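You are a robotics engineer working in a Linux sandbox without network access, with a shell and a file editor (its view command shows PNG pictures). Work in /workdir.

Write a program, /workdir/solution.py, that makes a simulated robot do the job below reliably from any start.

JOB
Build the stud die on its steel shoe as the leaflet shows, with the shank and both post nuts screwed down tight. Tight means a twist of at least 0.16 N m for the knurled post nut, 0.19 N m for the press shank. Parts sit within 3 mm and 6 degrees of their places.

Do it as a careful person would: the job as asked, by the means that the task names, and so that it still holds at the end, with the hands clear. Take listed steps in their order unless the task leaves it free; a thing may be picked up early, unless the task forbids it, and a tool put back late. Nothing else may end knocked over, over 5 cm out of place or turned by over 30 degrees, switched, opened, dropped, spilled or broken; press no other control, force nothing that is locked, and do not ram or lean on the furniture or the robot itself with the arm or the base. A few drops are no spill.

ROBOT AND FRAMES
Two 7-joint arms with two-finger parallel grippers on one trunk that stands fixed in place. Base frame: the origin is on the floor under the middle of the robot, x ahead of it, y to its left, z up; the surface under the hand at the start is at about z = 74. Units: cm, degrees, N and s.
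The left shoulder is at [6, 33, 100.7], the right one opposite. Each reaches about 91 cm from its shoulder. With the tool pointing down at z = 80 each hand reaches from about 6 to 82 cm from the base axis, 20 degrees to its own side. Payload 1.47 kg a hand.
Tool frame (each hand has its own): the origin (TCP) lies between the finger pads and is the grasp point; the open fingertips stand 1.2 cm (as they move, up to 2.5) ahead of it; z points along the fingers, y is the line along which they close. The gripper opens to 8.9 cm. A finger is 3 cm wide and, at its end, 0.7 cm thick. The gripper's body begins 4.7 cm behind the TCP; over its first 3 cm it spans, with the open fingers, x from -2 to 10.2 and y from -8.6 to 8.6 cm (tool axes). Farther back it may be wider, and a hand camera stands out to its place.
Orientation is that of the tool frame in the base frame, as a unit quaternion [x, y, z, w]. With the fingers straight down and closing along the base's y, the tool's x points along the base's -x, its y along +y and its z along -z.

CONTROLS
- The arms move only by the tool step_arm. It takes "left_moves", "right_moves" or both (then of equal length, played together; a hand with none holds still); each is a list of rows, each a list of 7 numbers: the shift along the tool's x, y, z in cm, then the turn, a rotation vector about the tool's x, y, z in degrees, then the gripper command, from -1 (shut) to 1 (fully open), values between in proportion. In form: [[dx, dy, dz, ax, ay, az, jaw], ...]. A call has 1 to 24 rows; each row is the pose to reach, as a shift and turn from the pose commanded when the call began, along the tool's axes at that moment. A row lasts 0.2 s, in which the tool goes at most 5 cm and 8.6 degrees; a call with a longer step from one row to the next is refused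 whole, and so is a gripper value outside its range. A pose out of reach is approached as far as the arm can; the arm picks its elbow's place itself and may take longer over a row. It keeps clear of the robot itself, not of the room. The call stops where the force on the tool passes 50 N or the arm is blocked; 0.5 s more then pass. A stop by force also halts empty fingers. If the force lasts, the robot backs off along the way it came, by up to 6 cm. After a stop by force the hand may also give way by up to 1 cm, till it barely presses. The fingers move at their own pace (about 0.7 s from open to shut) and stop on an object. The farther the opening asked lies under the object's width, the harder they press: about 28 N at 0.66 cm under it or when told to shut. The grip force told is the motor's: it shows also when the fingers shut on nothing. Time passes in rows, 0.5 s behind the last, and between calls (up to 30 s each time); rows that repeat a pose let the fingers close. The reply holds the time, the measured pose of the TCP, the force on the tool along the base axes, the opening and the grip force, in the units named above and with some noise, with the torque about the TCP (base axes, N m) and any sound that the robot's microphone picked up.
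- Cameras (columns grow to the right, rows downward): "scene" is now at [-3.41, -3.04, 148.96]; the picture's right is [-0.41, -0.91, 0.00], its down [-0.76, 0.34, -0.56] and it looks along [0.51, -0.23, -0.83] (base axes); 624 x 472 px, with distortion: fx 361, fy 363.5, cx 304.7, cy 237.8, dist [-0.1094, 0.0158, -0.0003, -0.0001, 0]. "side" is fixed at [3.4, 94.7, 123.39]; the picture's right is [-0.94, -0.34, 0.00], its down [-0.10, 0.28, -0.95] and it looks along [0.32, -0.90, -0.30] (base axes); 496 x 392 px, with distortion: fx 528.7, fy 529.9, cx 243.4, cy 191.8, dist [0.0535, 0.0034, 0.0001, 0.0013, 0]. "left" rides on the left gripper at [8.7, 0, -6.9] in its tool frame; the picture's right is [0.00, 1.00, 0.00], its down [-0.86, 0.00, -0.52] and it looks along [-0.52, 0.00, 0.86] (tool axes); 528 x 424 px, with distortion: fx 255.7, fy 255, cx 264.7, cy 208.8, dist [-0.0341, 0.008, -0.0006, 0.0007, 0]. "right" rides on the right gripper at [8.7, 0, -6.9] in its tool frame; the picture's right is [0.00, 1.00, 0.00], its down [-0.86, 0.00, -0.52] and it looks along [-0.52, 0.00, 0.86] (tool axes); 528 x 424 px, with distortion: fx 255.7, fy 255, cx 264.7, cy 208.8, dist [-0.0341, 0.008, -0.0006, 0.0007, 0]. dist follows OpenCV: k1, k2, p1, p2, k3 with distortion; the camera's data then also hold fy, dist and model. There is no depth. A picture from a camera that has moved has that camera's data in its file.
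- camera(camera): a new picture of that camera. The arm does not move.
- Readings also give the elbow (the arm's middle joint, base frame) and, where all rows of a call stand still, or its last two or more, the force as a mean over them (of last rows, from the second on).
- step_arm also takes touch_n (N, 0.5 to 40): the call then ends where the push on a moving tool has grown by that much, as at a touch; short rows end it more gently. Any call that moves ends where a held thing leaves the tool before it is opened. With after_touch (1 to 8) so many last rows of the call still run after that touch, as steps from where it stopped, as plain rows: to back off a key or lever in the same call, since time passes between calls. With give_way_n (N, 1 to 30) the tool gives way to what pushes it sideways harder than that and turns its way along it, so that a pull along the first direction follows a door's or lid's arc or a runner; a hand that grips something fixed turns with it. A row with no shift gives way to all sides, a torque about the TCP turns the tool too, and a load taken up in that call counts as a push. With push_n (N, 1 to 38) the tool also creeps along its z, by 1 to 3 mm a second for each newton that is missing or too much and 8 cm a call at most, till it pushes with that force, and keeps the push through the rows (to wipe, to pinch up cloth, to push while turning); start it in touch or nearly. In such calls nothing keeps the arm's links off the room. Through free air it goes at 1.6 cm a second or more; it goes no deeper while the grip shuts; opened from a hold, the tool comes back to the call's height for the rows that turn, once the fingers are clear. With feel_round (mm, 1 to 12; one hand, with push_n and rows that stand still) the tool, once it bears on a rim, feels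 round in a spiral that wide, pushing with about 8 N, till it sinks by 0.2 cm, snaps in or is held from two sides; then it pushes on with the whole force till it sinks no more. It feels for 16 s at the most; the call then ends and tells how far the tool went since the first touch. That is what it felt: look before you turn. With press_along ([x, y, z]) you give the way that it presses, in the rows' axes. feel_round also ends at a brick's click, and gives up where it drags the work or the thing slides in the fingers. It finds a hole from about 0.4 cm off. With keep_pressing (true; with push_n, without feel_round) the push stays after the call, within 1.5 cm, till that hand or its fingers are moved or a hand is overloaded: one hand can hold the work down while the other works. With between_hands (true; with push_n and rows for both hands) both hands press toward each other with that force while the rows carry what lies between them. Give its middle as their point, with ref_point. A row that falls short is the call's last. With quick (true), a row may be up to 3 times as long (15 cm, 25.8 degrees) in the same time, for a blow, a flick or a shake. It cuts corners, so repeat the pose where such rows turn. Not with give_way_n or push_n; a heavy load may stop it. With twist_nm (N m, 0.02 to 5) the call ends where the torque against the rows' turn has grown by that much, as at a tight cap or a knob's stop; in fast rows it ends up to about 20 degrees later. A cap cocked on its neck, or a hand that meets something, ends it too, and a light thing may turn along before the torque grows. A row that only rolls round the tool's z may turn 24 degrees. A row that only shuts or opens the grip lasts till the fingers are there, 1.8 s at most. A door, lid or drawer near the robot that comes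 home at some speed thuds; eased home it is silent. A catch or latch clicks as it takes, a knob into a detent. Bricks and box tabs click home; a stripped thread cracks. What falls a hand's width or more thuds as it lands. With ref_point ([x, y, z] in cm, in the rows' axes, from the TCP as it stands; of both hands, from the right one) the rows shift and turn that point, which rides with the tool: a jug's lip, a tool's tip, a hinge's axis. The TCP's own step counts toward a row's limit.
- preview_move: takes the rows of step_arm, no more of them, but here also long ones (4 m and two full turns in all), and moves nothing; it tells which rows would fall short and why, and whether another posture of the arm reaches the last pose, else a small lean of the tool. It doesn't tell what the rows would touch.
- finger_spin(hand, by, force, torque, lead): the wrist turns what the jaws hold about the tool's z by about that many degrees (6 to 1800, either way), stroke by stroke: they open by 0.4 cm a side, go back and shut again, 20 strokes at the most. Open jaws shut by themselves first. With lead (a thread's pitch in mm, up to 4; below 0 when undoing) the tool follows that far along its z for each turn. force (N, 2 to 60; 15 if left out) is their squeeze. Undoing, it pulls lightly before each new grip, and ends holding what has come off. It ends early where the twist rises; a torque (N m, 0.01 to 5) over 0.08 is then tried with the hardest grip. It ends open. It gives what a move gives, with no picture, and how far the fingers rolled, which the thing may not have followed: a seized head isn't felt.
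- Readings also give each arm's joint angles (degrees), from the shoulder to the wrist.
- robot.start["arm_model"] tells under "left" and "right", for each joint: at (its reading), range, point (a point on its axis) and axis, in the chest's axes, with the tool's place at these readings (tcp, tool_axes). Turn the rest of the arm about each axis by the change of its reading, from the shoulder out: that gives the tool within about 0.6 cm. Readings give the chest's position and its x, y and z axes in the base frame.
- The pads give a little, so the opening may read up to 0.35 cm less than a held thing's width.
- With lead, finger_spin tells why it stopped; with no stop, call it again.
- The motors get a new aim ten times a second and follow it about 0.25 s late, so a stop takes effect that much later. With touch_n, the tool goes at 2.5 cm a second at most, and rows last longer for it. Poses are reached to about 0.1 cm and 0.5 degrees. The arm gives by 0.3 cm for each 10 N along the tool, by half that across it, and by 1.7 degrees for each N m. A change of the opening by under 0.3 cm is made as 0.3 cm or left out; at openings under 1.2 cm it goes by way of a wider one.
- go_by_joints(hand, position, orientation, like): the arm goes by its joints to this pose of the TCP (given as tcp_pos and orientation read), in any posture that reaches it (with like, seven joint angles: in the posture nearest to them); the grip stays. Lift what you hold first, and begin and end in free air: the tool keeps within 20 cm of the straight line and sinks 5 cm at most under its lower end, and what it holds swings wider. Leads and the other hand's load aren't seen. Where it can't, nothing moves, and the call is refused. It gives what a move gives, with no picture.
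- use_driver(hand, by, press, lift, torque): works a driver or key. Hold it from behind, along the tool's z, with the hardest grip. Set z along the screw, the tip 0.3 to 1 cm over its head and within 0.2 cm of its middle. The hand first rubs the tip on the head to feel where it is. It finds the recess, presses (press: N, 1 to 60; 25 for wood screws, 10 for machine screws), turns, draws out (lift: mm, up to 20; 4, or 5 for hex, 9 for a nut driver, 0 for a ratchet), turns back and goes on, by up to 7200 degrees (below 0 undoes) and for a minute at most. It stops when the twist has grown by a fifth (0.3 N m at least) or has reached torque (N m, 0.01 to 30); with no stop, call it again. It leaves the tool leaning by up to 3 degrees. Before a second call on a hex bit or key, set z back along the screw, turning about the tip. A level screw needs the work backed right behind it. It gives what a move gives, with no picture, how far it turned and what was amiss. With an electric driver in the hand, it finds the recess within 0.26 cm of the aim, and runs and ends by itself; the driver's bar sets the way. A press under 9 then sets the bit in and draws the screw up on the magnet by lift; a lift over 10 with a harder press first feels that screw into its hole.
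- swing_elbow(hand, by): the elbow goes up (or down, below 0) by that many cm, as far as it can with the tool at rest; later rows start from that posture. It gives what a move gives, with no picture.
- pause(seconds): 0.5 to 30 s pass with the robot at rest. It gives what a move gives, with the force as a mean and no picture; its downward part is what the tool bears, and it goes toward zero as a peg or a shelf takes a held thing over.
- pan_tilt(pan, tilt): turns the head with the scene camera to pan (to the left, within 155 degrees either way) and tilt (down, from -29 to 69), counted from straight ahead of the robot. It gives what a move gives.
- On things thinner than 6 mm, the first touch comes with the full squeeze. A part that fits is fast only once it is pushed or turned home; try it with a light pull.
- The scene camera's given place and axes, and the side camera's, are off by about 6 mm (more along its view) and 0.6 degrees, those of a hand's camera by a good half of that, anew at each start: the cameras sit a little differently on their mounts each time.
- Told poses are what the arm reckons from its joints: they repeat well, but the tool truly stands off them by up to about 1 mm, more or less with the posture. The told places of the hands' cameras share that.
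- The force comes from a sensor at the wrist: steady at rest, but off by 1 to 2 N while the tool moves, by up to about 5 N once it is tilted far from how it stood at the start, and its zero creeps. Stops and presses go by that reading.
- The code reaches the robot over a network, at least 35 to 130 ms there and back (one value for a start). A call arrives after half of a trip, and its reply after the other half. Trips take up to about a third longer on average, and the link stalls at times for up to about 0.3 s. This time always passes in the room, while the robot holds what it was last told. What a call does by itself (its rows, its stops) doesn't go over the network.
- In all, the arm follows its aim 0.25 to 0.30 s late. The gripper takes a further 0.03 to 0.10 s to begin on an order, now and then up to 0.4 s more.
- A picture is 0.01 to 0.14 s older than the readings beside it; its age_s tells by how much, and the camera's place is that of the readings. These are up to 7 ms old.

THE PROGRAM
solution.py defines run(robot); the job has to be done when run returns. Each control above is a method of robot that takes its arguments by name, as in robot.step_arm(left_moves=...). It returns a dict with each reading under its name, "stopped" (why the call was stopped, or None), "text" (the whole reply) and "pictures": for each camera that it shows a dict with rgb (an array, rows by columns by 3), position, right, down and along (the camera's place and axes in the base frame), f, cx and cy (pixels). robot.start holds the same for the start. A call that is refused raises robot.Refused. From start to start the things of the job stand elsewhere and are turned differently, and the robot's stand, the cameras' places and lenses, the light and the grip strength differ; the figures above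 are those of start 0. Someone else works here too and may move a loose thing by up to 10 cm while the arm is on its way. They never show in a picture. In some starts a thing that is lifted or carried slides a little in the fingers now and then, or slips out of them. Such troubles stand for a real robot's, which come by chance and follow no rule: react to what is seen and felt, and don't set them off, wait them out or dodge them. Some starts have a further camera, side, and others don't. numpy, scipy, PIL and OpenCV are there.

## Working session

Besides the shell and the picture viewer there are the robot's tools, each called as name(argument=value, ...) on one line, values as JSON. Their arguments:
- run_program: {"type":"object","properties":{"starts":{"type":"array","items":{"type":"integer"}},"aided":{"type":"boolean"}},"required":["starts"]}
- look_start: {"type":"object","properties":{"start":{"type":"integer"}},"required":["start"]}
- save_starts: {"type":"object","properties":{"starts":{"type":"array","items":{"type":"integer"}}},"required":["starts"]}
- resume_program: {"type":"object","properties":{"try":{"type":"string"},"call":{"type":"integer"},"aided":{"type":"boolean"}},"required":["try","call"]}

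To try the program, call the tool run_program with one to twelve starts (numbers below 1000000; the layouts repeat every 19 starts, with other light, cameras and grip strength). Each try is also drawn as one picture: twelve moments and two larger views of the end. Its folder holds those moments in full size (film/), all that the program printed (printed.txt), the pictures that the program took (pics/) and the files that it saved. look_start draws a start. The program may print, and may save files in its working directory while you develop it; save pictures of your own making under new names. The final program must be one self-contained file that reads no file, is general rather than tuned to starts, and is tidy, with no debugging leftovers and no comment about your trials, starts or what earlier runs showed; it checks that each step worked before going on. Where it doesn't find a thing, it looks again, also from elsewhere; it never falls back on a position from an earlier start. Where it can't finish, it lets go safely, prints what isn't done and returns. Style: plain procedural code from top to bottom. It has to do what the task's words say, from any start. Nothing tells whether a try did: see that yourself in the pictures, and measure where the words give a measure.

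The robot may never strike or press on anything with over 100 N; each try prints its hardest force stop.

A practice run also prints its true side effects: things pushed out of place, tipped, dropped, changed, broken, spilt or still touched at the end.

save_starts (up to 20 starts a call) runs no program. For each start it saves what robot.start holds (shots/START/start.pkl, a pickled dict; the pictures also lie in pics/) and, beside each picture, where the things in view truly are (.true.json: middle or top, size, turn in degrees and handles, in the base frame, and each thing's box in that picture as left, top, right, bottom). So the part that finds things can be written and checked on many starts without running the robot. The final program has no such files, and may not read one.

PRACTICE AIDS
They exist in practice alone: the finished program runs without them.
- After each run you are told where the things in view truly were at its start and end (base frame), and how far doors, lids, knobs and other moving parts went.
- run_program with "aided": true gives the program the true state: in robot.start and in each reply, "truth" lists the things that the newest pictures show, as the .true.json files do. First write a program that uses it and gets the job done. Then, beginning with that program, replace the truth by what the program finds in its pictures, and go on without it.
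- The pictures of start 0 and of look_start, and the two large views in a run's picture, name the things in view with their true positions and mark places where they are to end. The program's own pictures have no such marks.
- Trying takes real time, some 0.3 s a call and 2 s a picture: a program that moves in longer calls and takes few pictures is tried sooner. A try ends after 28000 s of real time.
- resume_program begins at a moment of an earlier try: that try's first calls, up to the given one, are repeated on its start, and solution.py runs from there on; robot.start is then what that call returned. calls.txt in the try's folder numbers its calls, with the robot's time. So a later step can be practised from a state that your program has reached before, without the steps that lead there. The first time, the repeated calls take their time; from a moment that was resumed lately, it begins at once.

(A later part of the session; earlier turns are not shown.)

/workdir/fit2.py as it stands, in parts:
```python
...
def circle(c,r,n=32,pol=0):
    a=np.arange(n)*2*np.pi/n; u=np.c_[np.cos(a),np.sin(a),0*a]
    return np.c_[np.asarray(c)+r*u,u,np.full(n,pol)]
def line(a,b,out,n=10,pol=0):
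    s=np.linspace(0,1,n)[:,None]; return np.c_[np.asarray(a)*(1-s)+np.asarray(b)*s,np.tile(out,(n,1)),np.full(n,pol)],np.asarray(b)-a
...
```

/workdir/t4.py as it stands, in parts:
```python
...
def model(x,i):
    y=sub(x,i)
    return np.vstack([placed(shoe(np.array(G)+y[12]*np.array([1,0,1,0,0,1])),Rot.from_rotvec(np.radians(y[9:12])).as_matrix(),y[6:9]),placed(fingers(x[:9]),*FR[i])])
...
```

```bash
cd /workdir && python - <<'E'
import pickle,numpy as np
S,L=pickle.load(open('runs/006_start3/log.pkl','rb'))
l=L[3]; print({k:(v if k!='rgb' else v.shape) for k,v in l[3].items()}); print(l[2])
E
mkdir -p src && cat > src/a_base.py <<'E'
"""Builds the stud die on its shoe, step by step as the leaflet shows.

The hand cameras are first calibrated on the shoe's pockets and on their own
fingers, and the table is surveyed. Each part is then looked at from close by,
gripped, measured in the fingers against its seat, lowered by touch and checked.
Lengths are in cm and angles in degrees. A tool pose is a position, a yaw (at 0
the camera is on the robot's side) and a tilt (above 0 the camera's side is up).
"""
from types import SimpleNamespace as Record

import cv2
import numpy as np
from scipy.optimize import least_squares
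from scipy.spatial.transform import Rotation

TABLE = 74.0
HANDS = ("right", "left")
SHOULDER = {"right": np.array([6.0, -33.0, 100.7]), "left": np.array([6.0, 33.0, 100.7])}
MIRROR = {"right": 1, "left": -1}
OPEN = 8.88
HIGH = 105.0
UP = np.array([0.0, 0.0, 1.0])
CAMERA_AT = np.array([8.664, 0.0, -6.923])
CAMERA_AXES = np.array([[0.0, 1.0, 0.0], [-0.85591, 0.0, -0.51713], [-0.51713, 0.0, 0.85591]])


class Trouble(Exception):
    """A step did not go as it should."""


# ---------------------------------------------------------------- geometry

def wrap(angle):
    return (angle + 180.0) % 360.0 - 180.0


def turned(vector):
    """The rotation matrix of a rotation vector."""
    return cv2.Rodrigues(np.radians(np.asarray(vector, float)))[0]


def heading(angle):
    return np.array([np.cos(np.radians(angle)), np.sin(np.radians(angle)), 0.0])


def at_height(point, z):
    return np.array([point[0], point[1], z], float)


def distance(a, b):
    """The distance between two points as seen from above."""
    return float(np.hypot(a[0] - b[0], a[1] - b[1]))


def bearing(hand, point):
    return np.degrees(np.arctan2(point[1] - SHOULDER[hand][1], point[0] - SHOULDER[hand][0]))


def tool_axes(yaw, tilt):
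    return turned([0, 0, yaw]) @ turned([0, tilt, 0]) @ np.diag([-1.0, 1.0, -1.0])


def wrist_turn(hand, point, yaw):
    """How far the last joint stands from its middle with the tool at this yaw."""
    return wrap(bearing(hand, point) - yaw - 180.0)


def fingertip(opening):
    """How far the fingertips stand ahead of the TCP."""
    return np.sqrt(5.5 ** 2 - (opening / 2 - 0.9) ** 2) - 2.97


def reaches(hand, position, yaw, tilt):
    """Whether the arm gets its wrist to where this tool pose needs it."""
    along = tool_axes(yaw, tilt)[:, 2]
    flange = position - 26.9 * along - SHOULDER[hand]
    across = flange - (flange @ along) * along
    return 15.0 < np.linalg.norm(flange - 7.6 * across / np.linalg.norm(across)) < 64.0


def within_reach(hand, position, turn, tilt):
    """The nearest position on the way to the shoulder that the tool reaches, and the yaw there."""
    yaw = bearing(hand, position) - 180.0 - turn
    position = np.array(position, float)
    while distance(position, SHOULDER[hand]) > 30 and not reaches(hand, position, yaw, tilt):
        position -= heading(bearing(hand, position))
    return position, yaw


def box_points(x, y, z, spacing=0.4):
    """Points all over the faces of a box given by its three ranges."""
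    ticks = [np.linspace(low, high, int(np.ceil((high - low) / spacing)) + 1) for low, high in (x, y, z)]
    points = np.stack(np.meshgrid(*ticks, indexing="ij"), -1)
    outer = np.ones(points.shape[:3], bool)
    outer[1:-1, 1:-1, 1:-1] = False
    return points[outer]


def finger_boxes(opening):
    """Boxes in the tool frame that hold the fingers and their links."""
    tip, half = fingertip(opening), opening / 2
    boxes = []
    for wide, thick, z in ((1.6, 0.7, (tip - 1.0, tip)), (1.6, 1.35, (tip - 3.2, tip - 1.0)),
                           (1.7, 2.4, (tip - 4.6, tip - 3.2)), (2.0, 4.2, (-7.5, tip - 4.6))):
        boxes += [((-wide, wide), (half, half + thick), z), ((-wide, wide), (-half - thick, -half), z)]
    return boxes


# ------------------------------------------------------------------ motion

def tcp(job, hand):
    return np.array(job.reading[hand + "_tcp_pos"], float)


def attitude(job, hand):
    """The tool's axes, yaw and tilt as last read."""
    axes = Rotation.from_quat(job.reading[hand + "_orientation"]).as_matrix()
    yaw = np.degrees(np.arctan2(-axes[0, 1], axes[1, 1]))
    return axes, yaw, np.degrees(np.arctan2(-axes[:, 2] @ heading(yaw), -axes[2, 2]))


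def opening_of(job, hand):
    return job.reading[hand + "_grip_width"]


def follow(job, hand, poses, **options):
    """Plays (position, axes) poses as rows; tells whether the robot stopped on the way."""
    origin, axes = tcp(job, hand), attitude(job, hand)[0]
    jaw = float(np.clip(job.opening[hand] / (OPEN / 2) - 1, -1, 1))
    for first in range(0, len(poses), 24):
        batch = poses[first:first + 24]
        rows = [[*(axes.T @ (position - origin)).tolist(),
                 *Rotation.from_matrix(axes.T @ aim).as_rotvec(degrees=True).tolist(), jaw] for position, aim in batch]
        job.reading = job.robot.step_arm(**{hand + "_moves": rows}, **options)
        if job.reading["stopped"]:
            return True
        origin, axes = batch[-1]
    return False


def straight_line(hand, start, goal, stride):
    """Poses between two (position, turn, tilt) poses, near enough to each other to be rows."""
    yaws = [bearing(hand, position) - 180.0 - turn for position, turn, _ in (start, goal)]
    count = int(max(1, np.ceil(np.linalg.norm(goal[0] - start[0]) / stride),
                    np.ceil(np.hypot(yaws[1] - yaws[0], goal[2] - start[2]) / 8.0)))
    return [(start[0] + (goal[0] - start[0]) * share,
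             tool_axes(yaws[0] + (yaws[1] - yaws[0]) * share, start[2] + (goal[2] - start[2]) * share))
            for share in np.arange(1, count + 1) / count]


def stance(job, hand):
    """The tool's present (position, turn, tilt)."""
    position, (_, yaw, tilt) = tcp(job, hand), attitude(job, hand)
    last_joint = job.reading[hand + "_joint angles"][6] * MIRROR[hand]
    return position, last_joint + wrap(wrist_turn(hand, position, yaw) - last_joint), tilt


def glide(job, hand, position, yaw, tilt, stride=4.5):
    """Moves the tool in a straight line through free air."""
    goal = np.array(position, float), wrist_turn(hand, position, yaw), tilt
    poses = straight_line(hand, stance(job, hand), goal, stride)
    if follow(job, hand, poses + poses[-1:] * 2):
        raise Trouble("the %s arm was stopped on its way: %s" % (hand, job.reading["stopped"]))


def unfold(job, hand, position, tilt):
    """Goes by the joints to a pose in free air, with the elbow straight above the arm's line."""
    angle = bearing(hand, position)
    job.reading = job.robot.go_by_joints(
        hand=hand, position=[float(value) for value in position],
        orientation=Rotation.from_matrix(tool_axes(angle - 180.0, tilt)).as_quat().tolist(),
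        like=[float(MIRROR[hand] * angle), -10, 0, 115, 0, 65, 0])


E
cat > src/b_see.py <<'E'
# ------------------------------------------------------------------ seeing

def look(job, hand):
    """A picture from a hand's camera, freed of distortion, with its colours set against the wood's."""
    picture = job.robot.camera(camera=hand)["pictures"][hand]
    lens = np.array([[picture["f"], 0, picture["cx"]], [0, picture["fy"], picture["cy"]], [0, 0, 1]], float)
    rows, columns = picture["rgb"].shape[:2]
    maps = cv2.initUndistortRectifyMap(lens, np.array(picture["dist"], float), None, lens, (columns, rows), cv2.CV_32F)
    image = cv2.GaussianBlur(cv2.remap(picture["rgb"].astype(np.float32) / 255, *maps, cv2.INTER_CUBIC), (0, 0), 0.7)
    seen_axes = np.array([picture["right"], picture["down"], picture["along"]], float)
    view = Record(hand=hand, lens=lens, image=image, mount=job.mount[hand], position=tcp(job, hand),
                  axes=Rotation.from_matrix(seen_axes.T @ CAMERA_AXES).as_matrix())

    free = np.zeros((rows, columns), np.uint8)
    free[3:rows - 34, 3:-3] = 1
    for x, y, z in finger_boxes(opening_of(job, hand)):
        corners = box_points((x[0] - 0.1, x[1] + 0.1), (y[0] - 0.1, y[1] + 0.1), z, 9) @ view.axes.T + view.position
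        cv2.fillConvexPoly(free, cv2.convexHull(project(view, corners).astype(np.int32)), 0)
    view.free = free

    logs = np.log(np.maximum(image, 0) + 0.03)
    warmth, redness = logs[..., 0] - logs[..., 2], logs[..., 0] - logs[..., 1]
    wood = (free > 0) & (warmth > 0.45) & (redness > 0.2 * warmth) & (redness < 0.55 * warmth)
    if wood.mean() > 0.04:
        job.wood[hand] = np.median(logs[wood], 0)
    pixels = np.stack([*np.meshgrid(np.arange(columns), np.arange(rows)), np.ones((rows, columns))], -1)
    rays = pixels @ np.linalg.inv(lens).T @ seen_axes
    steepness = np.clip(-rays[..., 2] / np.linalg.norm(rays, axis=2), 0, 1)
    view.layers = np.dstack([logs - job.wood[hand], free * steepness ** 4]).astype(np.float32)
    return view


def camera_matrix(view, mount=None):
    """The 3 x 4 projection of a view; mount is the camera's shift and turn on the gripper."""
    mount = view.mount if mount is None else mount
    axes = CAMERA_AXES @ turned(mount[3:]).T @ view.axes.T
    return view.lens @ np.column_stack([axes, -axes @ (view.position + view.axes @ (CAMERA_AT + mount[:3]))])


def project(view, points, mount=None):
    matrix = camera_matrix(view, mount)
    scaled = points @ matrix[:, :3].T + matrix[:, 3]
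    return scaled[:, :2] / np.maximum(scaled[:, 2:], 1e-3)


def from_above(view, z, corner, size, cell):
    """A view's colours and weights on a level grid at height z; columns run along x, rows along y."""
    grid = np.array([[cell, 0, corner[0]], [0, cell, corner[1]], [0, 0, z], [0, 0, 1]])
    return cv2.warpPerspective(view.layers, camera_matrix(view) @ grid, size,
                               flags=cv2.INTER_LINEAR | cv2.WARP_INVERSE_MAP)


def likeness(colours, tint):
    """How much colours, given as logarithms against the wood's, look like a named tint: 0 to 1."""
    light = colours.mean(-1)
    cool, red = colours[..., 2] - colours[..., 0], colours[..., 0] - colours[..., 1]
    if tint == "wood":
        margin = np.minimum(np.minimum((0.24 - np.abs(cool)) / 0.1, (0.13 - np.abs(red)) / 0.06), (light + 0.8) / 0.2)
    elif tint == "steel":
        margin = np.minimum((cool - 0.15) / 0.2, (1.2 - cool) / 0.2)
    elif tint == "dark":
        margin = np.minimum((-0.25 - light) / 0.3, (1.2 - cool) / 0.2)
    elif tint == "blue":
        margin = (cool - 0.9) / 0.3
    elif tint == "red":
        margin = (red - 0.25) / 0.2
    else:
        margin = np.minimum((0.05 - cool) / 0.15 + np.maximum(light, 0) / 0.15, (0.15 - red) / 0.1)
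    return np.clip(margin, 0, 1)


def evidence(views, z, corner, size, cell, tint):
    """Edge directions (as doubled angles) and a tint's likeness at height z, as a mean over views."""
    total, weight = np.zeros((size[1], size[0], 3), np.float32), np.full((size[1], size[0], 1), 0.02, np.float32)
    for view in views:
        patch = from_above(view, z, corner, size, cell)
        share = cv2.erode(patch[..., 3], np.ones((3, 3)))[..., None]
        if share.any():
            height = view.position[2] + 8.0 - z
            dx, dy = (cv2.Sobel(patch, -1, *order, scale=height / (2040 * cell))[..., :3] for order in ((1, 0), (0, 1)))
            xx, yy, xy = (dx * dx).sum(2), (dy * dy).sum(2), (dx * dy).sum(2)
            strength = xx + yy + 0.05 ** 2
            total += share * np.dstack([(xx - yy) / strength, 2 * xy / strength, likeness(patch[..., :3], tint)])
            weight += share
    return total / weight


def ring(x, y, z, radius, count=None):
    """Edge samples of a level circle: rows of a point and a tangent."""
    angles = np.linspace(0, 2 * np.pi, count or int(16 + 12 * radius), endpoint=False)
    cos, sin, flat = np.cos(angles), np.sin(angles), np.zeros(len(angles))
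    return np.column_stack([x + radius * cos, y + radius * sin, z + flat, -sin, cos, flat])


def segment(start, end, count):
    start, end = np.array(start, float), np.array(end, float)
    return np.column_stack([np.linspace(start, end, count), np.tile((end - start) / np.linalg.norm(end - start), (count, 1))])


def outline(length, width, z, inset=0.5):
    """Edge samples of a level rectangle that is long along x, without its corners."""
    x, y = length / 2, width / 2
    sides = [segment((inset - x, sign * y, z), (x - inset, sign * y, z), int(2 * length)) for sign in (1, -1)]
    ends = [segment((sign * x, inset - y, z), (sign * x, y - inset, z), int(4 * width)) for sign in (1, -1)]
    return np.vstack(sides + ends)


def placed(edges, position, axes):
    return np.column_stack([edges[:, :3] @ axes.T + position, edges[:, 3:] @ axes.T])


def search(views, shape, centre, span, cell, yaws=(0.0,), floor=TABLE, count=1):
    """The best places of a shape that stands on a floor, within span of centre: records, best first."""
    margin = int(np.abs(np.linalg.norm(shape.edges[:, :2], axis=1)).max() / cell) + 2
    half = np.ceil(np.broadcast_to(span, 2) / cell).astype(int)
    corner = np.array(centre[:2]) - (half + margin) * cell
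    size = tuple(int(value) for value in 2 * (half + margin) + 1)
    field = evidence(views, floor + shape.edges[0, 2], corner, size, cell, shape.tint)
    scores = []
    for yaw in yaws:
        template = np.zeros((2 * margin + 1, 2 * margin + 1, 3), np.float32)
        edges, face = (placed(samples, 0, turned([0, 0, yaw])) for samples in (shape.edges, shape.face))
        doubled = -(edges[:, 3] + 1j * edges[:, 4]) ** 2 * 0.7 / len(edges)
        for samples, channel, value in ((edges, 0, doubled.real), (edges, 1, doubled.imag), (face, 2, 0.3 / len(face))):
            column, row = (np.round(samples[:, :2] / cell).astype(int) + margin).T
            np.add.at(template, (row, column, channel), value)
        scores.append(cv2.matchTemplate(field, template, cv2.TM_CCORR))
    best, best_yaw = np.max(scores, 0), np.argmax(scores, 0)
    found = []
    for _ in range(count):
        row, column = np.unravel_index(best.argmax(), best.shape)
        found.append(Record(score=float(best[row, column]), yaw=float(yaws[best_yaw[row, column]]),
                            position=at_height(corner + (np.array([column, row]) + margin) * cell, floor)))
        cv2.circle(best, (int(column), int(row)), int(2.0 / cell), -1.0, -1)
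    return found


def nearest_edges(view, pixels, normals, reach, polarity):
    """The strongest edge within reach of each pixel along its normal, and whether there is one.

    Where polarity is not 0 it tells whether the picture has to get brighter or darker along the normal.
    """
    steps = np.arange(-reach - 1, reach + 1.01, 0.25)
    lines = pixels[:, None] + steps[None, :, None] * normals[:, None]
    tangents = (normals @ [[0, 1], [-1, 0]])[:, None]
    profiles = sum(cv2.remap(view.image, (lines + side * tangents).astype(np.float32), None, cv2.INTER_CUBIC)
                   for side in (-1, 0, 1)) / 3
    slopes = profiles[:, 4:] - profiles[:, :-4]
    strength = np.linalg.norm(slopes, axis=2) * (np.reshape(polarity, (-1, 1)) * slopes.sum(2) >= 0)
    peak, each = np.clip(strength.argmax(1), 2, strength.shape[1] - 3), np.arange(len(pixels))
    before, top, after = (strength[each, peak + shift] for shift in (-2, 0, 2))
    offsets = steps[2:-2][peak] + 0.25 * (before - after) / np.minimum(before - 2 * top + after, -1e-9)
    return pixels + offsets[:, None] * normals, (top > before) & (top > after) & (top > 0.012)


def fit_edges(views, model, guess, spread, reaches=(3, 2, 1.5), polarity=0, on_fingers=False):
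    """Fits a model's numbers to the edges in views; gives them and the share of its edges that is seen.

    model(numbers, view) gives the edge samples and the camera's mount; spread is how far each
    number is expected to lie from its guess.
    """
    guess, spread = np.array(guess, float), np.array(spread, float)

    def misses(change):
        parts = []
        for view, (edge, normal, good) in zip(views, sightings):
            edges, mount = model(guess + change * spread, view)
            parts.append(((project(view, edges[good, :3], mount) - edge[good]) * normal[good]).sum(1))
        return np.concatenate(parts)

    def costs(change):
        errors = misses(change)
        return np.concatenate([np.sign(errors) * scale * np.sqrt(np.log1p((errors / scale) ** 2)), 0.7 * change])

    change = np.zeros(len(guess))
    for reach in reaches:
        sightings, visible, scale = [], 0, max(0.3, reach / 4)
        for view in views:
            edges, mount = model(guess + change * spread, view)
            pixels = project(view, edges[:, :3], mount)
            normal = (project(view, edges[:, :3] + 0.01 * edges[:, 3:], mount) - pixels) @ [[0, -1], [1, 0]]
            normal /= np.linalg.norm(normal, axis=1, keepdims=True) + 1e-12
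            edge, good = nearest_edges(view, pixels, normal, reach, polarity)
            column, row = np.clip(pixels, 0, np.array(view.free.shape[::-1]) - 1).astype(int).T
            inside = (view.free[row, column] > 0) | on_fingers
            sightings.append((edge, normal, good & inside))
            visible += inside.sum()
        change = least_squares(costs, change, method="lm", diff_step=None, max_nfev=60 * len(guess)).x
    return guess + change * spread, float((np.abs(misses(change)) < 0.8).sum() / max(visible, 10))


E
cat > src/c_shapes.py <<'E'
# ---------------------------------------------------------------- the parts

def disc(radius):
    return np.vstack([ring(0, 0, 0, share * radius) for share in (0.3, 0.55, 0.8)])


def flat(length, width, tint, height, *holes):
    return Record(edges=np.vstack([outline(length, width, height), *holes]), tint=tint, length=length, width=width,
                  height=height, face=outline(length - 1.0, width - 1.0, height))


POCKETS = np.vstack([ring(0, 0, 2.25, 2.25)] + [ring(x, 0, 2.25, 1.305) for x in (4.6, -4.6)]
                    + [ring(x, y, 2.25, 0.685) for x in (3.8, -3.8) for y in (3.1, -3.1)])
SHOE = flat(22.6, 10.5, "steel", 2.3, POCKETS)
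FINGER_EDGES = np.vstack([samples for side in (1, -1) for samples in (
    segment((1.593, side * 4.65, 1.2), (1.593, side * 4.95, 1.2), 5),
    segment((0.9, side * 4.4, 1.24), (-1.2, side * 4.4, 1.24), 12),
    segment((-1.5, side * 4.452, 0.8), (-1.5, side * 4.452, -2.2), 20),
    segment((1.5, side * 5.212, 1.0), (1.5, side * 5.212, 0.15), 8),
    segment((1.5, side * 5.3, -0.3), (1.5, side * 5.318, -2.0), 14))])


E
cat > src/d_survey.py <<'E'
# -------------------------------------------------------------- the survey

def look_down(job, hand, spot, z=HIGH):
    """A picture of the table round a spot, from above everything that stands on it."""
    outward = heading(bearing(hand, spot))
    position, yaw = within_reach(hand, at_height(spot, z) - 6.0 * outward, 0, 20)
    glide(job, hand, position, yaw, 20)
    return look(job, hand)


def park(job, hand):
    """Takes an empty hand up and out of the other one's way."""
    _, yaw, tilt = attitude(job, hand)
    position = tcp(job, hand)
    glide(job, hand, within_reach(hand, at_height(position, max(position[2], HIGH)), stance(job, hand)[1], tilt)[0], yaw, tilt)
    rest = np.array([30.0, job.shoe.position[1] - 33.0 if hand == "right" else 52.0, HIGH + 3])
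    glide(job, hand, rest, bearing(hand, rest) - 180.0, 0)


def find_shoe(job):
    for hand in HANDS:
        job.opening[hand] = OPEN
        _, yaw, tilt = attitude(job, hand)
        position = tcp(job, hand)
        follow(job, hand, straight_line(hand, stance(job, hand), (at_height(position, 114.0), *stance(job, hand)[1:]), 4.5))
    unfold(job, "left", (30.0, 52.0, 112.0), 0)
    unfold(job, "right", (44.0, -20.0, 112.0), 20)
    for spot in ((52, -18), (40, -18), (66, -18), (52, -38), (52, 8)):
        view = look_down(job, "right", spot, 112.0)
        shoe = search([view], SHOE, spot, (28, 36), 0.2, np.arange(0, 180, 2.5))[0]
        print('shoe', shoe)
        if shoe.score > 0.5:
            return shoe
    raise Trouble("the shoe was not found")


def calibrate(job, hand):
    """Finds how the camera sits on the gripper, from its fingers and from the shoe seen all round."""
    views = []
    glide(job, hand, *within_reach(hand, at_height(job.shoe.position, HIGH), 135, 0), 0)
    for turn, z in ((135, 94), (45, 100), (-45, 94), (-135, 100)):
        glide(job, hand, *within_reach(hand, at_height(job.shoe.position, z), turn, 0), 0)
        views.append(look(job, hand))
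    return views


def survey(job, hand):
    side = -MIRROR[hand]
    return [look_down(job, hand, job.shoe.position[:2] + (x, side * y)) for x, y in ((-8, 10), (10, 10), (12, 36), (-8, 36))]


def run(robot):
    job = Record(robot=robot, reading=robot.start, opening={}, mount={hand: np.zeros(6) for hand in HANDS},
                 wood={hand: np.log([0.7, 0.5, 0.3]) for hand in HANDS})
    job.shoe = find_shoe(job)
    for hand in HANDS:
        calibrate(job, hand)
        survey(job, hand)
        park(job, hand)
        print(job.reading[hand + "_joint angles"])
E
cat > build.sh <<'E'
cd /workdir && cat src/[a-z]_*.py > die.py
E
sh build.sh
cat > t7.py <<'E'
import pickle,time,numpy as np,die
from die import *
class Fake:
    def camera(s,camera): return {'pictures':{camera:s.p}}
def mkjob():
    return Record(robot=Fake(),mount={h:np.zeros(6) for h in HANDS},wood={h:np.log([.7,.5,.3]) for h in HANDS})
def mkview(job,hand,r,p): job.robot.p=p; job.reading=r; return look(job,hand)
if __name__=='__main__':
  for s in (0,3,6,9,11,14):
    S,L=pickle.load(open(f'runs/006_start{s}/log.pkl','rb')); job=mkjob()
    for k in (1,4,5,6):
        t=time.time(); v=mkview(job,L[k][0],L[k][2],L[k][3]); t1=time.time()
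        f=search([v],SHOE,(52,-18),(28,36),.2,np.arange(0,180,2.5),count=8)
        far=[g for g in f if distance(g.position,f[0].position)>5]
        print(s,k,S,np.round(f[0].position[:2],1),f[0].yaw,round(f[0].score,2),round(far[0].score,2) if far else '',round(t1-t,2),round(time.time()-t1,2))
E
python t7.py
```

```text
{'position': array([ 48.79,  33.  , 112.97]), 'right': array([ 0.0035, -1.    , -0.0047]), 'down': array([-0.8546, -0.0055,  0.5194]), 'along': array([-0.5194,  0.0021, -0.8546]), 'f': 255.7, 'cx': 264.7, 'cy': 208.8, 'fy': 255.0, 'dist': array([-0.0341,  0.008 , -0.0006,  0.0007,  0.    ]), 'model': 'radial', 'age_s': 0.03, 'rgb': (424, 528, 3)}
{'stopped': None, 'time': 20.1, 'left_tcp_pos': [40.04, 32.9, 106.06], 'left_orientation': [1.0, 0.002, -0.001, -0.002], 'left_ft_force': [0.1, -0.2, 0.0], 'left_mean force': [0.04, -0.22, 0.03], 'left_wrist_torque': [0.04, 0.02, 0.0], 'left_grip_width': 0.81, 'left_grip_force': 0.0, 'left_joint angles': [12.9, -27.4, -9.9, 127.1, -4.8, 80.1, 5.1], 'left_elbow': [-2.51, 35.92, 129.09], 'right_tcp_pos': [37.56, -11.2, 108.47], 'right_orientation': [0.0, 1.0, 0.0, 0.0], 'right_ft_force': [-0.2, -0.1, -0.1], 'right_mean force': [-0.1, -0.04, -0.08], 'right_wrist_torque': [0.01, -0.04, 0.0], 'right_grip_width': 8.87, 'right_grip_force': 0.0, 'right_joint angles': [55.7, -19.4, -17.3, 116.2, -5.7, 82.5, -140.0], 'right_elbow': [4.5, -38.01, 130.02], 'chest position': [0.0, 0.0, 100.73], 'chest axes': [[1.0, 0.0, 0.0], [0.0, 1.0, 0.0], [0.0, 0.0, 1.0]], 'head pan, tilt': [-13.8, 53.6]}
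0 1 [ 50. -30.] [ 70.8 -14.2] 87.5 0.33 0.29 0.06 1.03
0 4 [ 50. -30.] [ 49.8 -30.2] 90.0 0.75 0.4 0.02 0.99
0 5 [ 50. -30.] [ 50.2 -30. ] 90.0 0.42 0.4 0.02 1.0
0 6 [ 50. -30.] [ 50.  -30.4] 90.0 0.42 0.41 0.02 0.96
3 1 [ 55. -20.] [ 55.2 -20.4] 90.0 0.65 0.33 0.02 0.98
3 4 [ 55. -20.] [ 55.2 -19.8] 90.0 0.79 0.43 0.02 1.02
3 5 [ 55. -20.] [ 55.2 -20. ] 90.0 0.81 0.43 0.02 1.02
3 6 [ 55. -20.] [ 55. -20.] 90.0 0.76 0.41 0.02 1.01
6 1 [ 55. -25.] [ 54.8 -25.6] 90.0 0.42 0.32 0.02 1.01
6 4 [ 55. -25.] [ 55.  -24.8] 90.0 0.83 0.42 0.02 0.96
6 5 [ 55. -25.] [ 55.2 -24.8] 90.0 0.69 0.43 0.02 0.97
6 6 [ 55. -25.] [ 55.4 -25. ] 90.0 0.7 0.28 0.02 0.97
9 1 [ 65. -10.] [65.  -9.8] 90.0 0.87 0.39 0.02 0.99
9 4 [ 65. -10.] [ 33. -21.] 0.0 0.47 0.46 0.02 0.99
9 5 [ 65. -10.] [ 64.6 -10.2] 90.0 0.88 0.4 0.02 0.96
9 6 [ 65. -10.] [ 64.6 -10. ] 90.0 0.86 0.36 0.02 1.01
11 1 [40. -5.] [39.8 -4.6] 90.0 0.54 0.42 0.02 0.99
11 4 [40. -5.] [40.2 -4.4] 90.0 0.85 0.36 0.03 0.96
11 5 [40. -5.] [40.2 -4.6] 90.0 0.46 0.42 0.02 0.94
11 6 [40. -5.] [ 71.2 -12.8] 102.5 0.41 0.38 0.02 1.01
14 1 [ 40. -25.] [ 64.8 -11. ] 87.5 0.44 0.43 0.02 1.08
14 4 [ 40. -25.] [ 40.2 -24.6] 90.0 0.81 0.33 0.02 0.98
14 5 [ 40. -25.] [ 40.6 -24.6] 90.0 0.66 0.44 0.02 0.91
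14 6 [ 40. -25.] [ 69. -21.] 87.5 0.43 0.42 0.02 0.96
```

```bash
cd /workdir && df -h . | tail -1 && cat > rec.py <<'E'
import pickle, cv2, numpy as np, traceback
def pack(r):
    r=dict(r); r['pictures']={k:{**p,'rgb':cv2.imencode('.png',p['rgb'])[1]} for k,p in (r.get('pictures') or {}).items()}; return r
def unpack(r):
    r=dict(r); r['pictures']={k:{**p,'rgb':cv2.imdecode(p['rgb'],1)} for k,p in r['pictures'].items()}; return r
class Refused(Exception): pass
class End(BaseException): pass
class Tape:
    """records calls to a live robot; first replays `old` (a log) for `upto` calls"""
    def __init__(s,robot=None,old=None,upto=None):
        s.robot=robot; s.old=pickle.load(open(old,'rb')) if old else None
        s.upto=0 if not old else (len(s.old)-1 if upto is None else upto)
        s.log=[s.old[0]] if old else [('start',{},pack(robot.start))]
        s.start=unpack(s.log[0][2]); s.Refused=robot.Refused if robot else Refused
    def __getattr__(s,name):
        def call(**kw):
            n=len(s.log)
            if n<=s.upto:
                nm,k,r=s.old[n]
                if nm!=name: raise End(f'replay diverged at call {n}: {nm} vs {name}')
                s.log.append(s.old[n])
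                if isinstance(r,str): raise s.Refused(r)
                return unpack(r)
            if s.robot is None: raise End('end of tape')
            try: r=getattr(s.robot,name)(**kw)
            except s.Refused as e: s.log.append((name,kw,str(e))); raise
            s.log.append((name,kw,pack(r))); return r
        return call
def play(robot,fn,old=None,upto=None):
    t=Tape(robot,old,upto)
    try: fn(t)
    except Exception: traceback.print_exc(file=__import__('sys').stdout)
    finally: pickle.dump(t.log,open('log.pkl','wb'))
E
cat > solution.py <<'E'
import sys; sys.path.insert(0,'/workdir')
import rec, die
def run(robot): rec.play(robot, die.run)
E
sed -i 's/shoe.score > 0.5/shoe.score > 0.58/' src/d_survey.py; sh build.sh
```

```text
/dev/vda        252G  1.7G   80G   3% /
```

run_program(starts=[19,28,30])

```text
start 19: the program ran to its end; ended at 77 s after 45 calls; force stops 0; side effects: none; picture: runs/010_start19/film.png
truly, at the start (base frame, cm): bronze pilot middle [36.5, -0.9, 75.6], turned 69.0 degrees; nest pin middle [52.0, 7.0, 76.0], turned -90.0 degrees; nest pin middle [52.0, 3.0, 76.0], turned -90.0 degrees; nest pin middle [52.0, -1.0, 76.0], turned -90.0 degrees; nest pin middle [52.0, -5.0, 76.0], turned -90.0 degrees; punch plate middle [35.9, -27.3, 76.1], turned -80.0 degrees; keeper plate middle [37.9, -61.1, 74.5], turned -116.0 degrees; anvil middle [34.2, -7.3, 75.3], turned 154.0 degrees; stop collar middle [60.8, -22.7, 75.3], turned -19.0 degrees; die spring middle [53.3, -50.2, 76.2], turned -16.0 degrees; punch middle [56.0, 7.0, 76.7], turned -90.0 degrees; headed dowel middle [56.0, -1.0, 76.4], turned -90.0 degrees; anvil middle [40.4, 15.2, 75.3], turned 163.0 degrees; stop collar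 middle [36.4, 9.3, 75.3], turned -175.0 degrees; die spring middle [59.8, -28.4, 76.2], turned -134.0 degrees; punch middle [56.0, 3.0, 76.7], turned -90.0 degrees
truly, at the end (base frame, cm): bronze pilot middle [36.5, -0.9, 75.6], turned 69.0 degrees; nest pin middle [52.0, 7.0, 76.0], turned -90.0 degrees; nest pin middle [52.0, 3.0, 76.0], turned -90.0 degrees; nest pin middle [52.0, -1.0, 76.0], turned -90.0 degrees; nest pin middle [52.0, -5.0, 76.0], turned -90.0 degrees; punch plate middle [35.9, -27.3, 76.1], turned -80.0 degrees; keeper plate middle [37.9, -61.1, 74.5], turned -116.0 degrees; anvil middle [34.2, -7.3, 75.3], turned 154.0 degrees; stop collar middle [60.8, -22.7, 75.3], turned -19.0 degrees; die spring middle [53.3, -50.2, 76.2], turned -16.0 degrees; punch middle [56.0, 7.0, 76.7], turned -90.0 degrees; headed dowel middle [56.0, -1.0, 76.4], turned -90.0 degrees; anvil middle [40.4, 15.2, 75.3], turned 163.0 degrees; stop collar middle [36.4, 9.3, 75.3], turned -175.0 degrees; die spring middle [59.8, -28.4, 76.2], turned -134.0 degrees; punch middle [56.0, 3.0, 76.7], turned -90.0 degrees
shoe namespace(score=0.9088610410690308, yaw=90.0, position=array([ 50. , -29.4,  74. ]))
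[-52.6, -19.5, 1.6, 118.2, 0.5, 81.0, -0.5]
[1.0, -38.9, -27.1, 128.1, -16.2, 87.9, 18.2]

start 28: the program ran to its end; ended at 75 s after 45 calls; force stops 0; side effects: none; picture: runs/010_start28/film.png
truly, at the start (base frame, cm): bronze pilot middle [57.0, 21.3, 75.6], turned -50.0 degrees; nest pin middle [67.0, 27.0, 76.0], turned -90.0 degrees; nest pin middle [67.0, 23.0, 76.0], turned -90.0 degrees; nest pin middle [67.0, 19.0, 76.0], turned -90.0 degrees; nest pin middle [67.0, 15.0, 76.0], turned -90.0 degrees; punch plate middle [53.3, -12.4, 76.1], turned -104.0 degrees; keeper plate middle [61.5, -38.1, 74.5], turned 174.0 degrees; anvil middle [79.8, 11.8, 75.3], turned 109.0 degrees; stop collar middle [55.7, 7.6, 75.3], turned -38.0 degrees; die spring middle [86.3, -48.1, 76.2], turned 48.0 degrees; punch middle [71.0, 27.0, 76.7], turned -90.0 degrees; headed dowel middle [71.0, 19.0, 76.4], turned -90.0 degrees; anvil middle [63.4, 7.8, 75.3], turned -2.0 degrees; stop collar middle [69.1, 4.7, 75.3], turned 113.0 degrees; die spring middle [49.2, -36.3, 76.2], turned -130.0 degrees; punch middle [71.0, 23.0, 76.7], turned -90.0 degrees
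truly, at the end (base frame, cm): bronze pilot middle [57.0, 21.3, 75.6], turned -50.0 degrees; nest pin middle [67.0, 27.0, 76.0], turned -90.0 degrees; nest pin middle [67.0, 23.0, 76.0], turned -90.0 degrees; nest pin middle [67.0, 19.0, 76.0], turned -90.0 degrees; nest pin middle [67.0, 15.0, 76.0], turned -90.0 degrees; punch plate middle [53.3, -12.4, 76.1], turned -104.0 degrees; keeper plate middle [61.5, -38.1, 74.5], turned 174.0 degrees; anvil middle [79.8, 11.8, 75.3], turned 109.0 degrees; stop collar middle [55.7, 7.6, 75.3], turned -38.0 degrees; die spring middle [86.3, -48.1, 76.2], turned 48.0 degrees; punch middle [71.0, 27.0, 76.7], turned -90.0 degrees; headed dowel middle [71.0, 19.0, 76.4], turned -90.0 degrees; anvil middle [63.4, 7.8, 75.3], turned -2.0 degrees; stop collar middle [69.1, 4.7, 75.3], turned 113.0 degrees; die spring middle [49.2, -36.3, 76.2], turned -130.0 degrees; punch middle [71.0, 23.0, 76.7], turned -90.0 degrees
shoe namespace(score=0.9075732827186584, yaw=90.0, position=array([ 65.6, -10.2,  74. ]))
[-57.4, -47.1, 21.1, 133.3, 15.3, 91.7, -19.2]
[0.0, -39.0, -26.3, 128.0, -16.0, 88.2, 18.1]

start 30: the program ran to its end; ended at 75 s after 45 calls; force stops 0; side effects: none; picture: runs/010_start30/film.png
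truly, at the start (base frame, cm): bronze pilot middle [47.7, 2.5, 75.6], turned -153.0 degrees; nest pin middle [42.0, 32.0, 76.0], turned -90.0 degrees; nest pin middle [42.0, 28.0, 76.0], turned -90.0 degrees; nest pin middle [42.0, 24.0, 76.0], turned -90.0 degrees; nest pin middle [42.0, 20.0, 76.0], turned -90.0 degrees; punch plate middle [28.2, 0.3, 76.1], turned -98.0 degrees; keeper plate middle [44.8, -25.6, 74.5], turned 42.0 degrees; anvil middle [37.3, 18.5, 75.3], turned 61.0 degrees; stop collar middle [24.7, 15.6, 75.3], turned -112.0 degrees; die spring middle [50.1, -4.8, 76.2], turned -98.0 degrees; punch middle [46.0, 32.0, 76.7], turned -90.0 degrees; headed dowel middle [46.0, 24.0, 76.4], turned -90.0 degrees; anvil middle [53.5, 16.4, 75.3], turned -119.0 degrees; stop collar middle [27.2, 25.6, 75.3], turned 62.0 degrees; die spring middle [49.0, -9.9, 76.2], turned 177.0 degrees; punch middle [46.0, 28.0, 76.7], turned -90.0 degrees
truly, at the end (base frame, cm): bronze pilot middle [47.7, 2.5, 75.6], turned -153.0 degrees; nest pin middle [42.0, 32.0, 76.0], turned -90.0 degrees; nest pin middle [42.0, 28.0, 76.0], turned -90.0 degrees; nest pin middle [42.0, 24.0, 76.0], turned -90.0 degrees; nest pin middle [42.0, 20.0, 76.0], turned -90.0 degrees; punch plate middle [28.2, 0.3, 76.1], turned -98.0 degrees; keeper plate middle [44.8, -25.6, 74.5], turned 42.0 degrees; anvil middle [37.3, 18.5, 75.3], turned 61.0 degrees; stop collar middle [24.7, 15.6, 75.3], turned -112.0 degrees; die spring middle [50.1, -4.8, 76.2], turned -98.0 degrees; punch middle [46.0, 32.0, 76.7], turned -90.0 degrees; headed dowel middle [46.0, 24.0, 76.4], turned -90.0 degrees; anvil middle [53.5, 16.4, 75.3], turned -119.0 degrees; stop collar middle [27.2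, 25.6, 75.3], turned 62.0 degrees; die spring middle [49.0, -9.9, 76.2], turned 177.0 degrees; punch middle [46.0, 28.0, 76.7], turned -90.0 degrees
shoe namespace(score=0.9032483100891113, yaw=90.0, position=array([40.4, -5. , 74. ]))
[-34.6, -47.3, 13.5, 135.2, 10.2, 91.4, -13.2]
[15.9, -44.6, -35.1, 127.0, -23.9, 92.0, 26.6]
```

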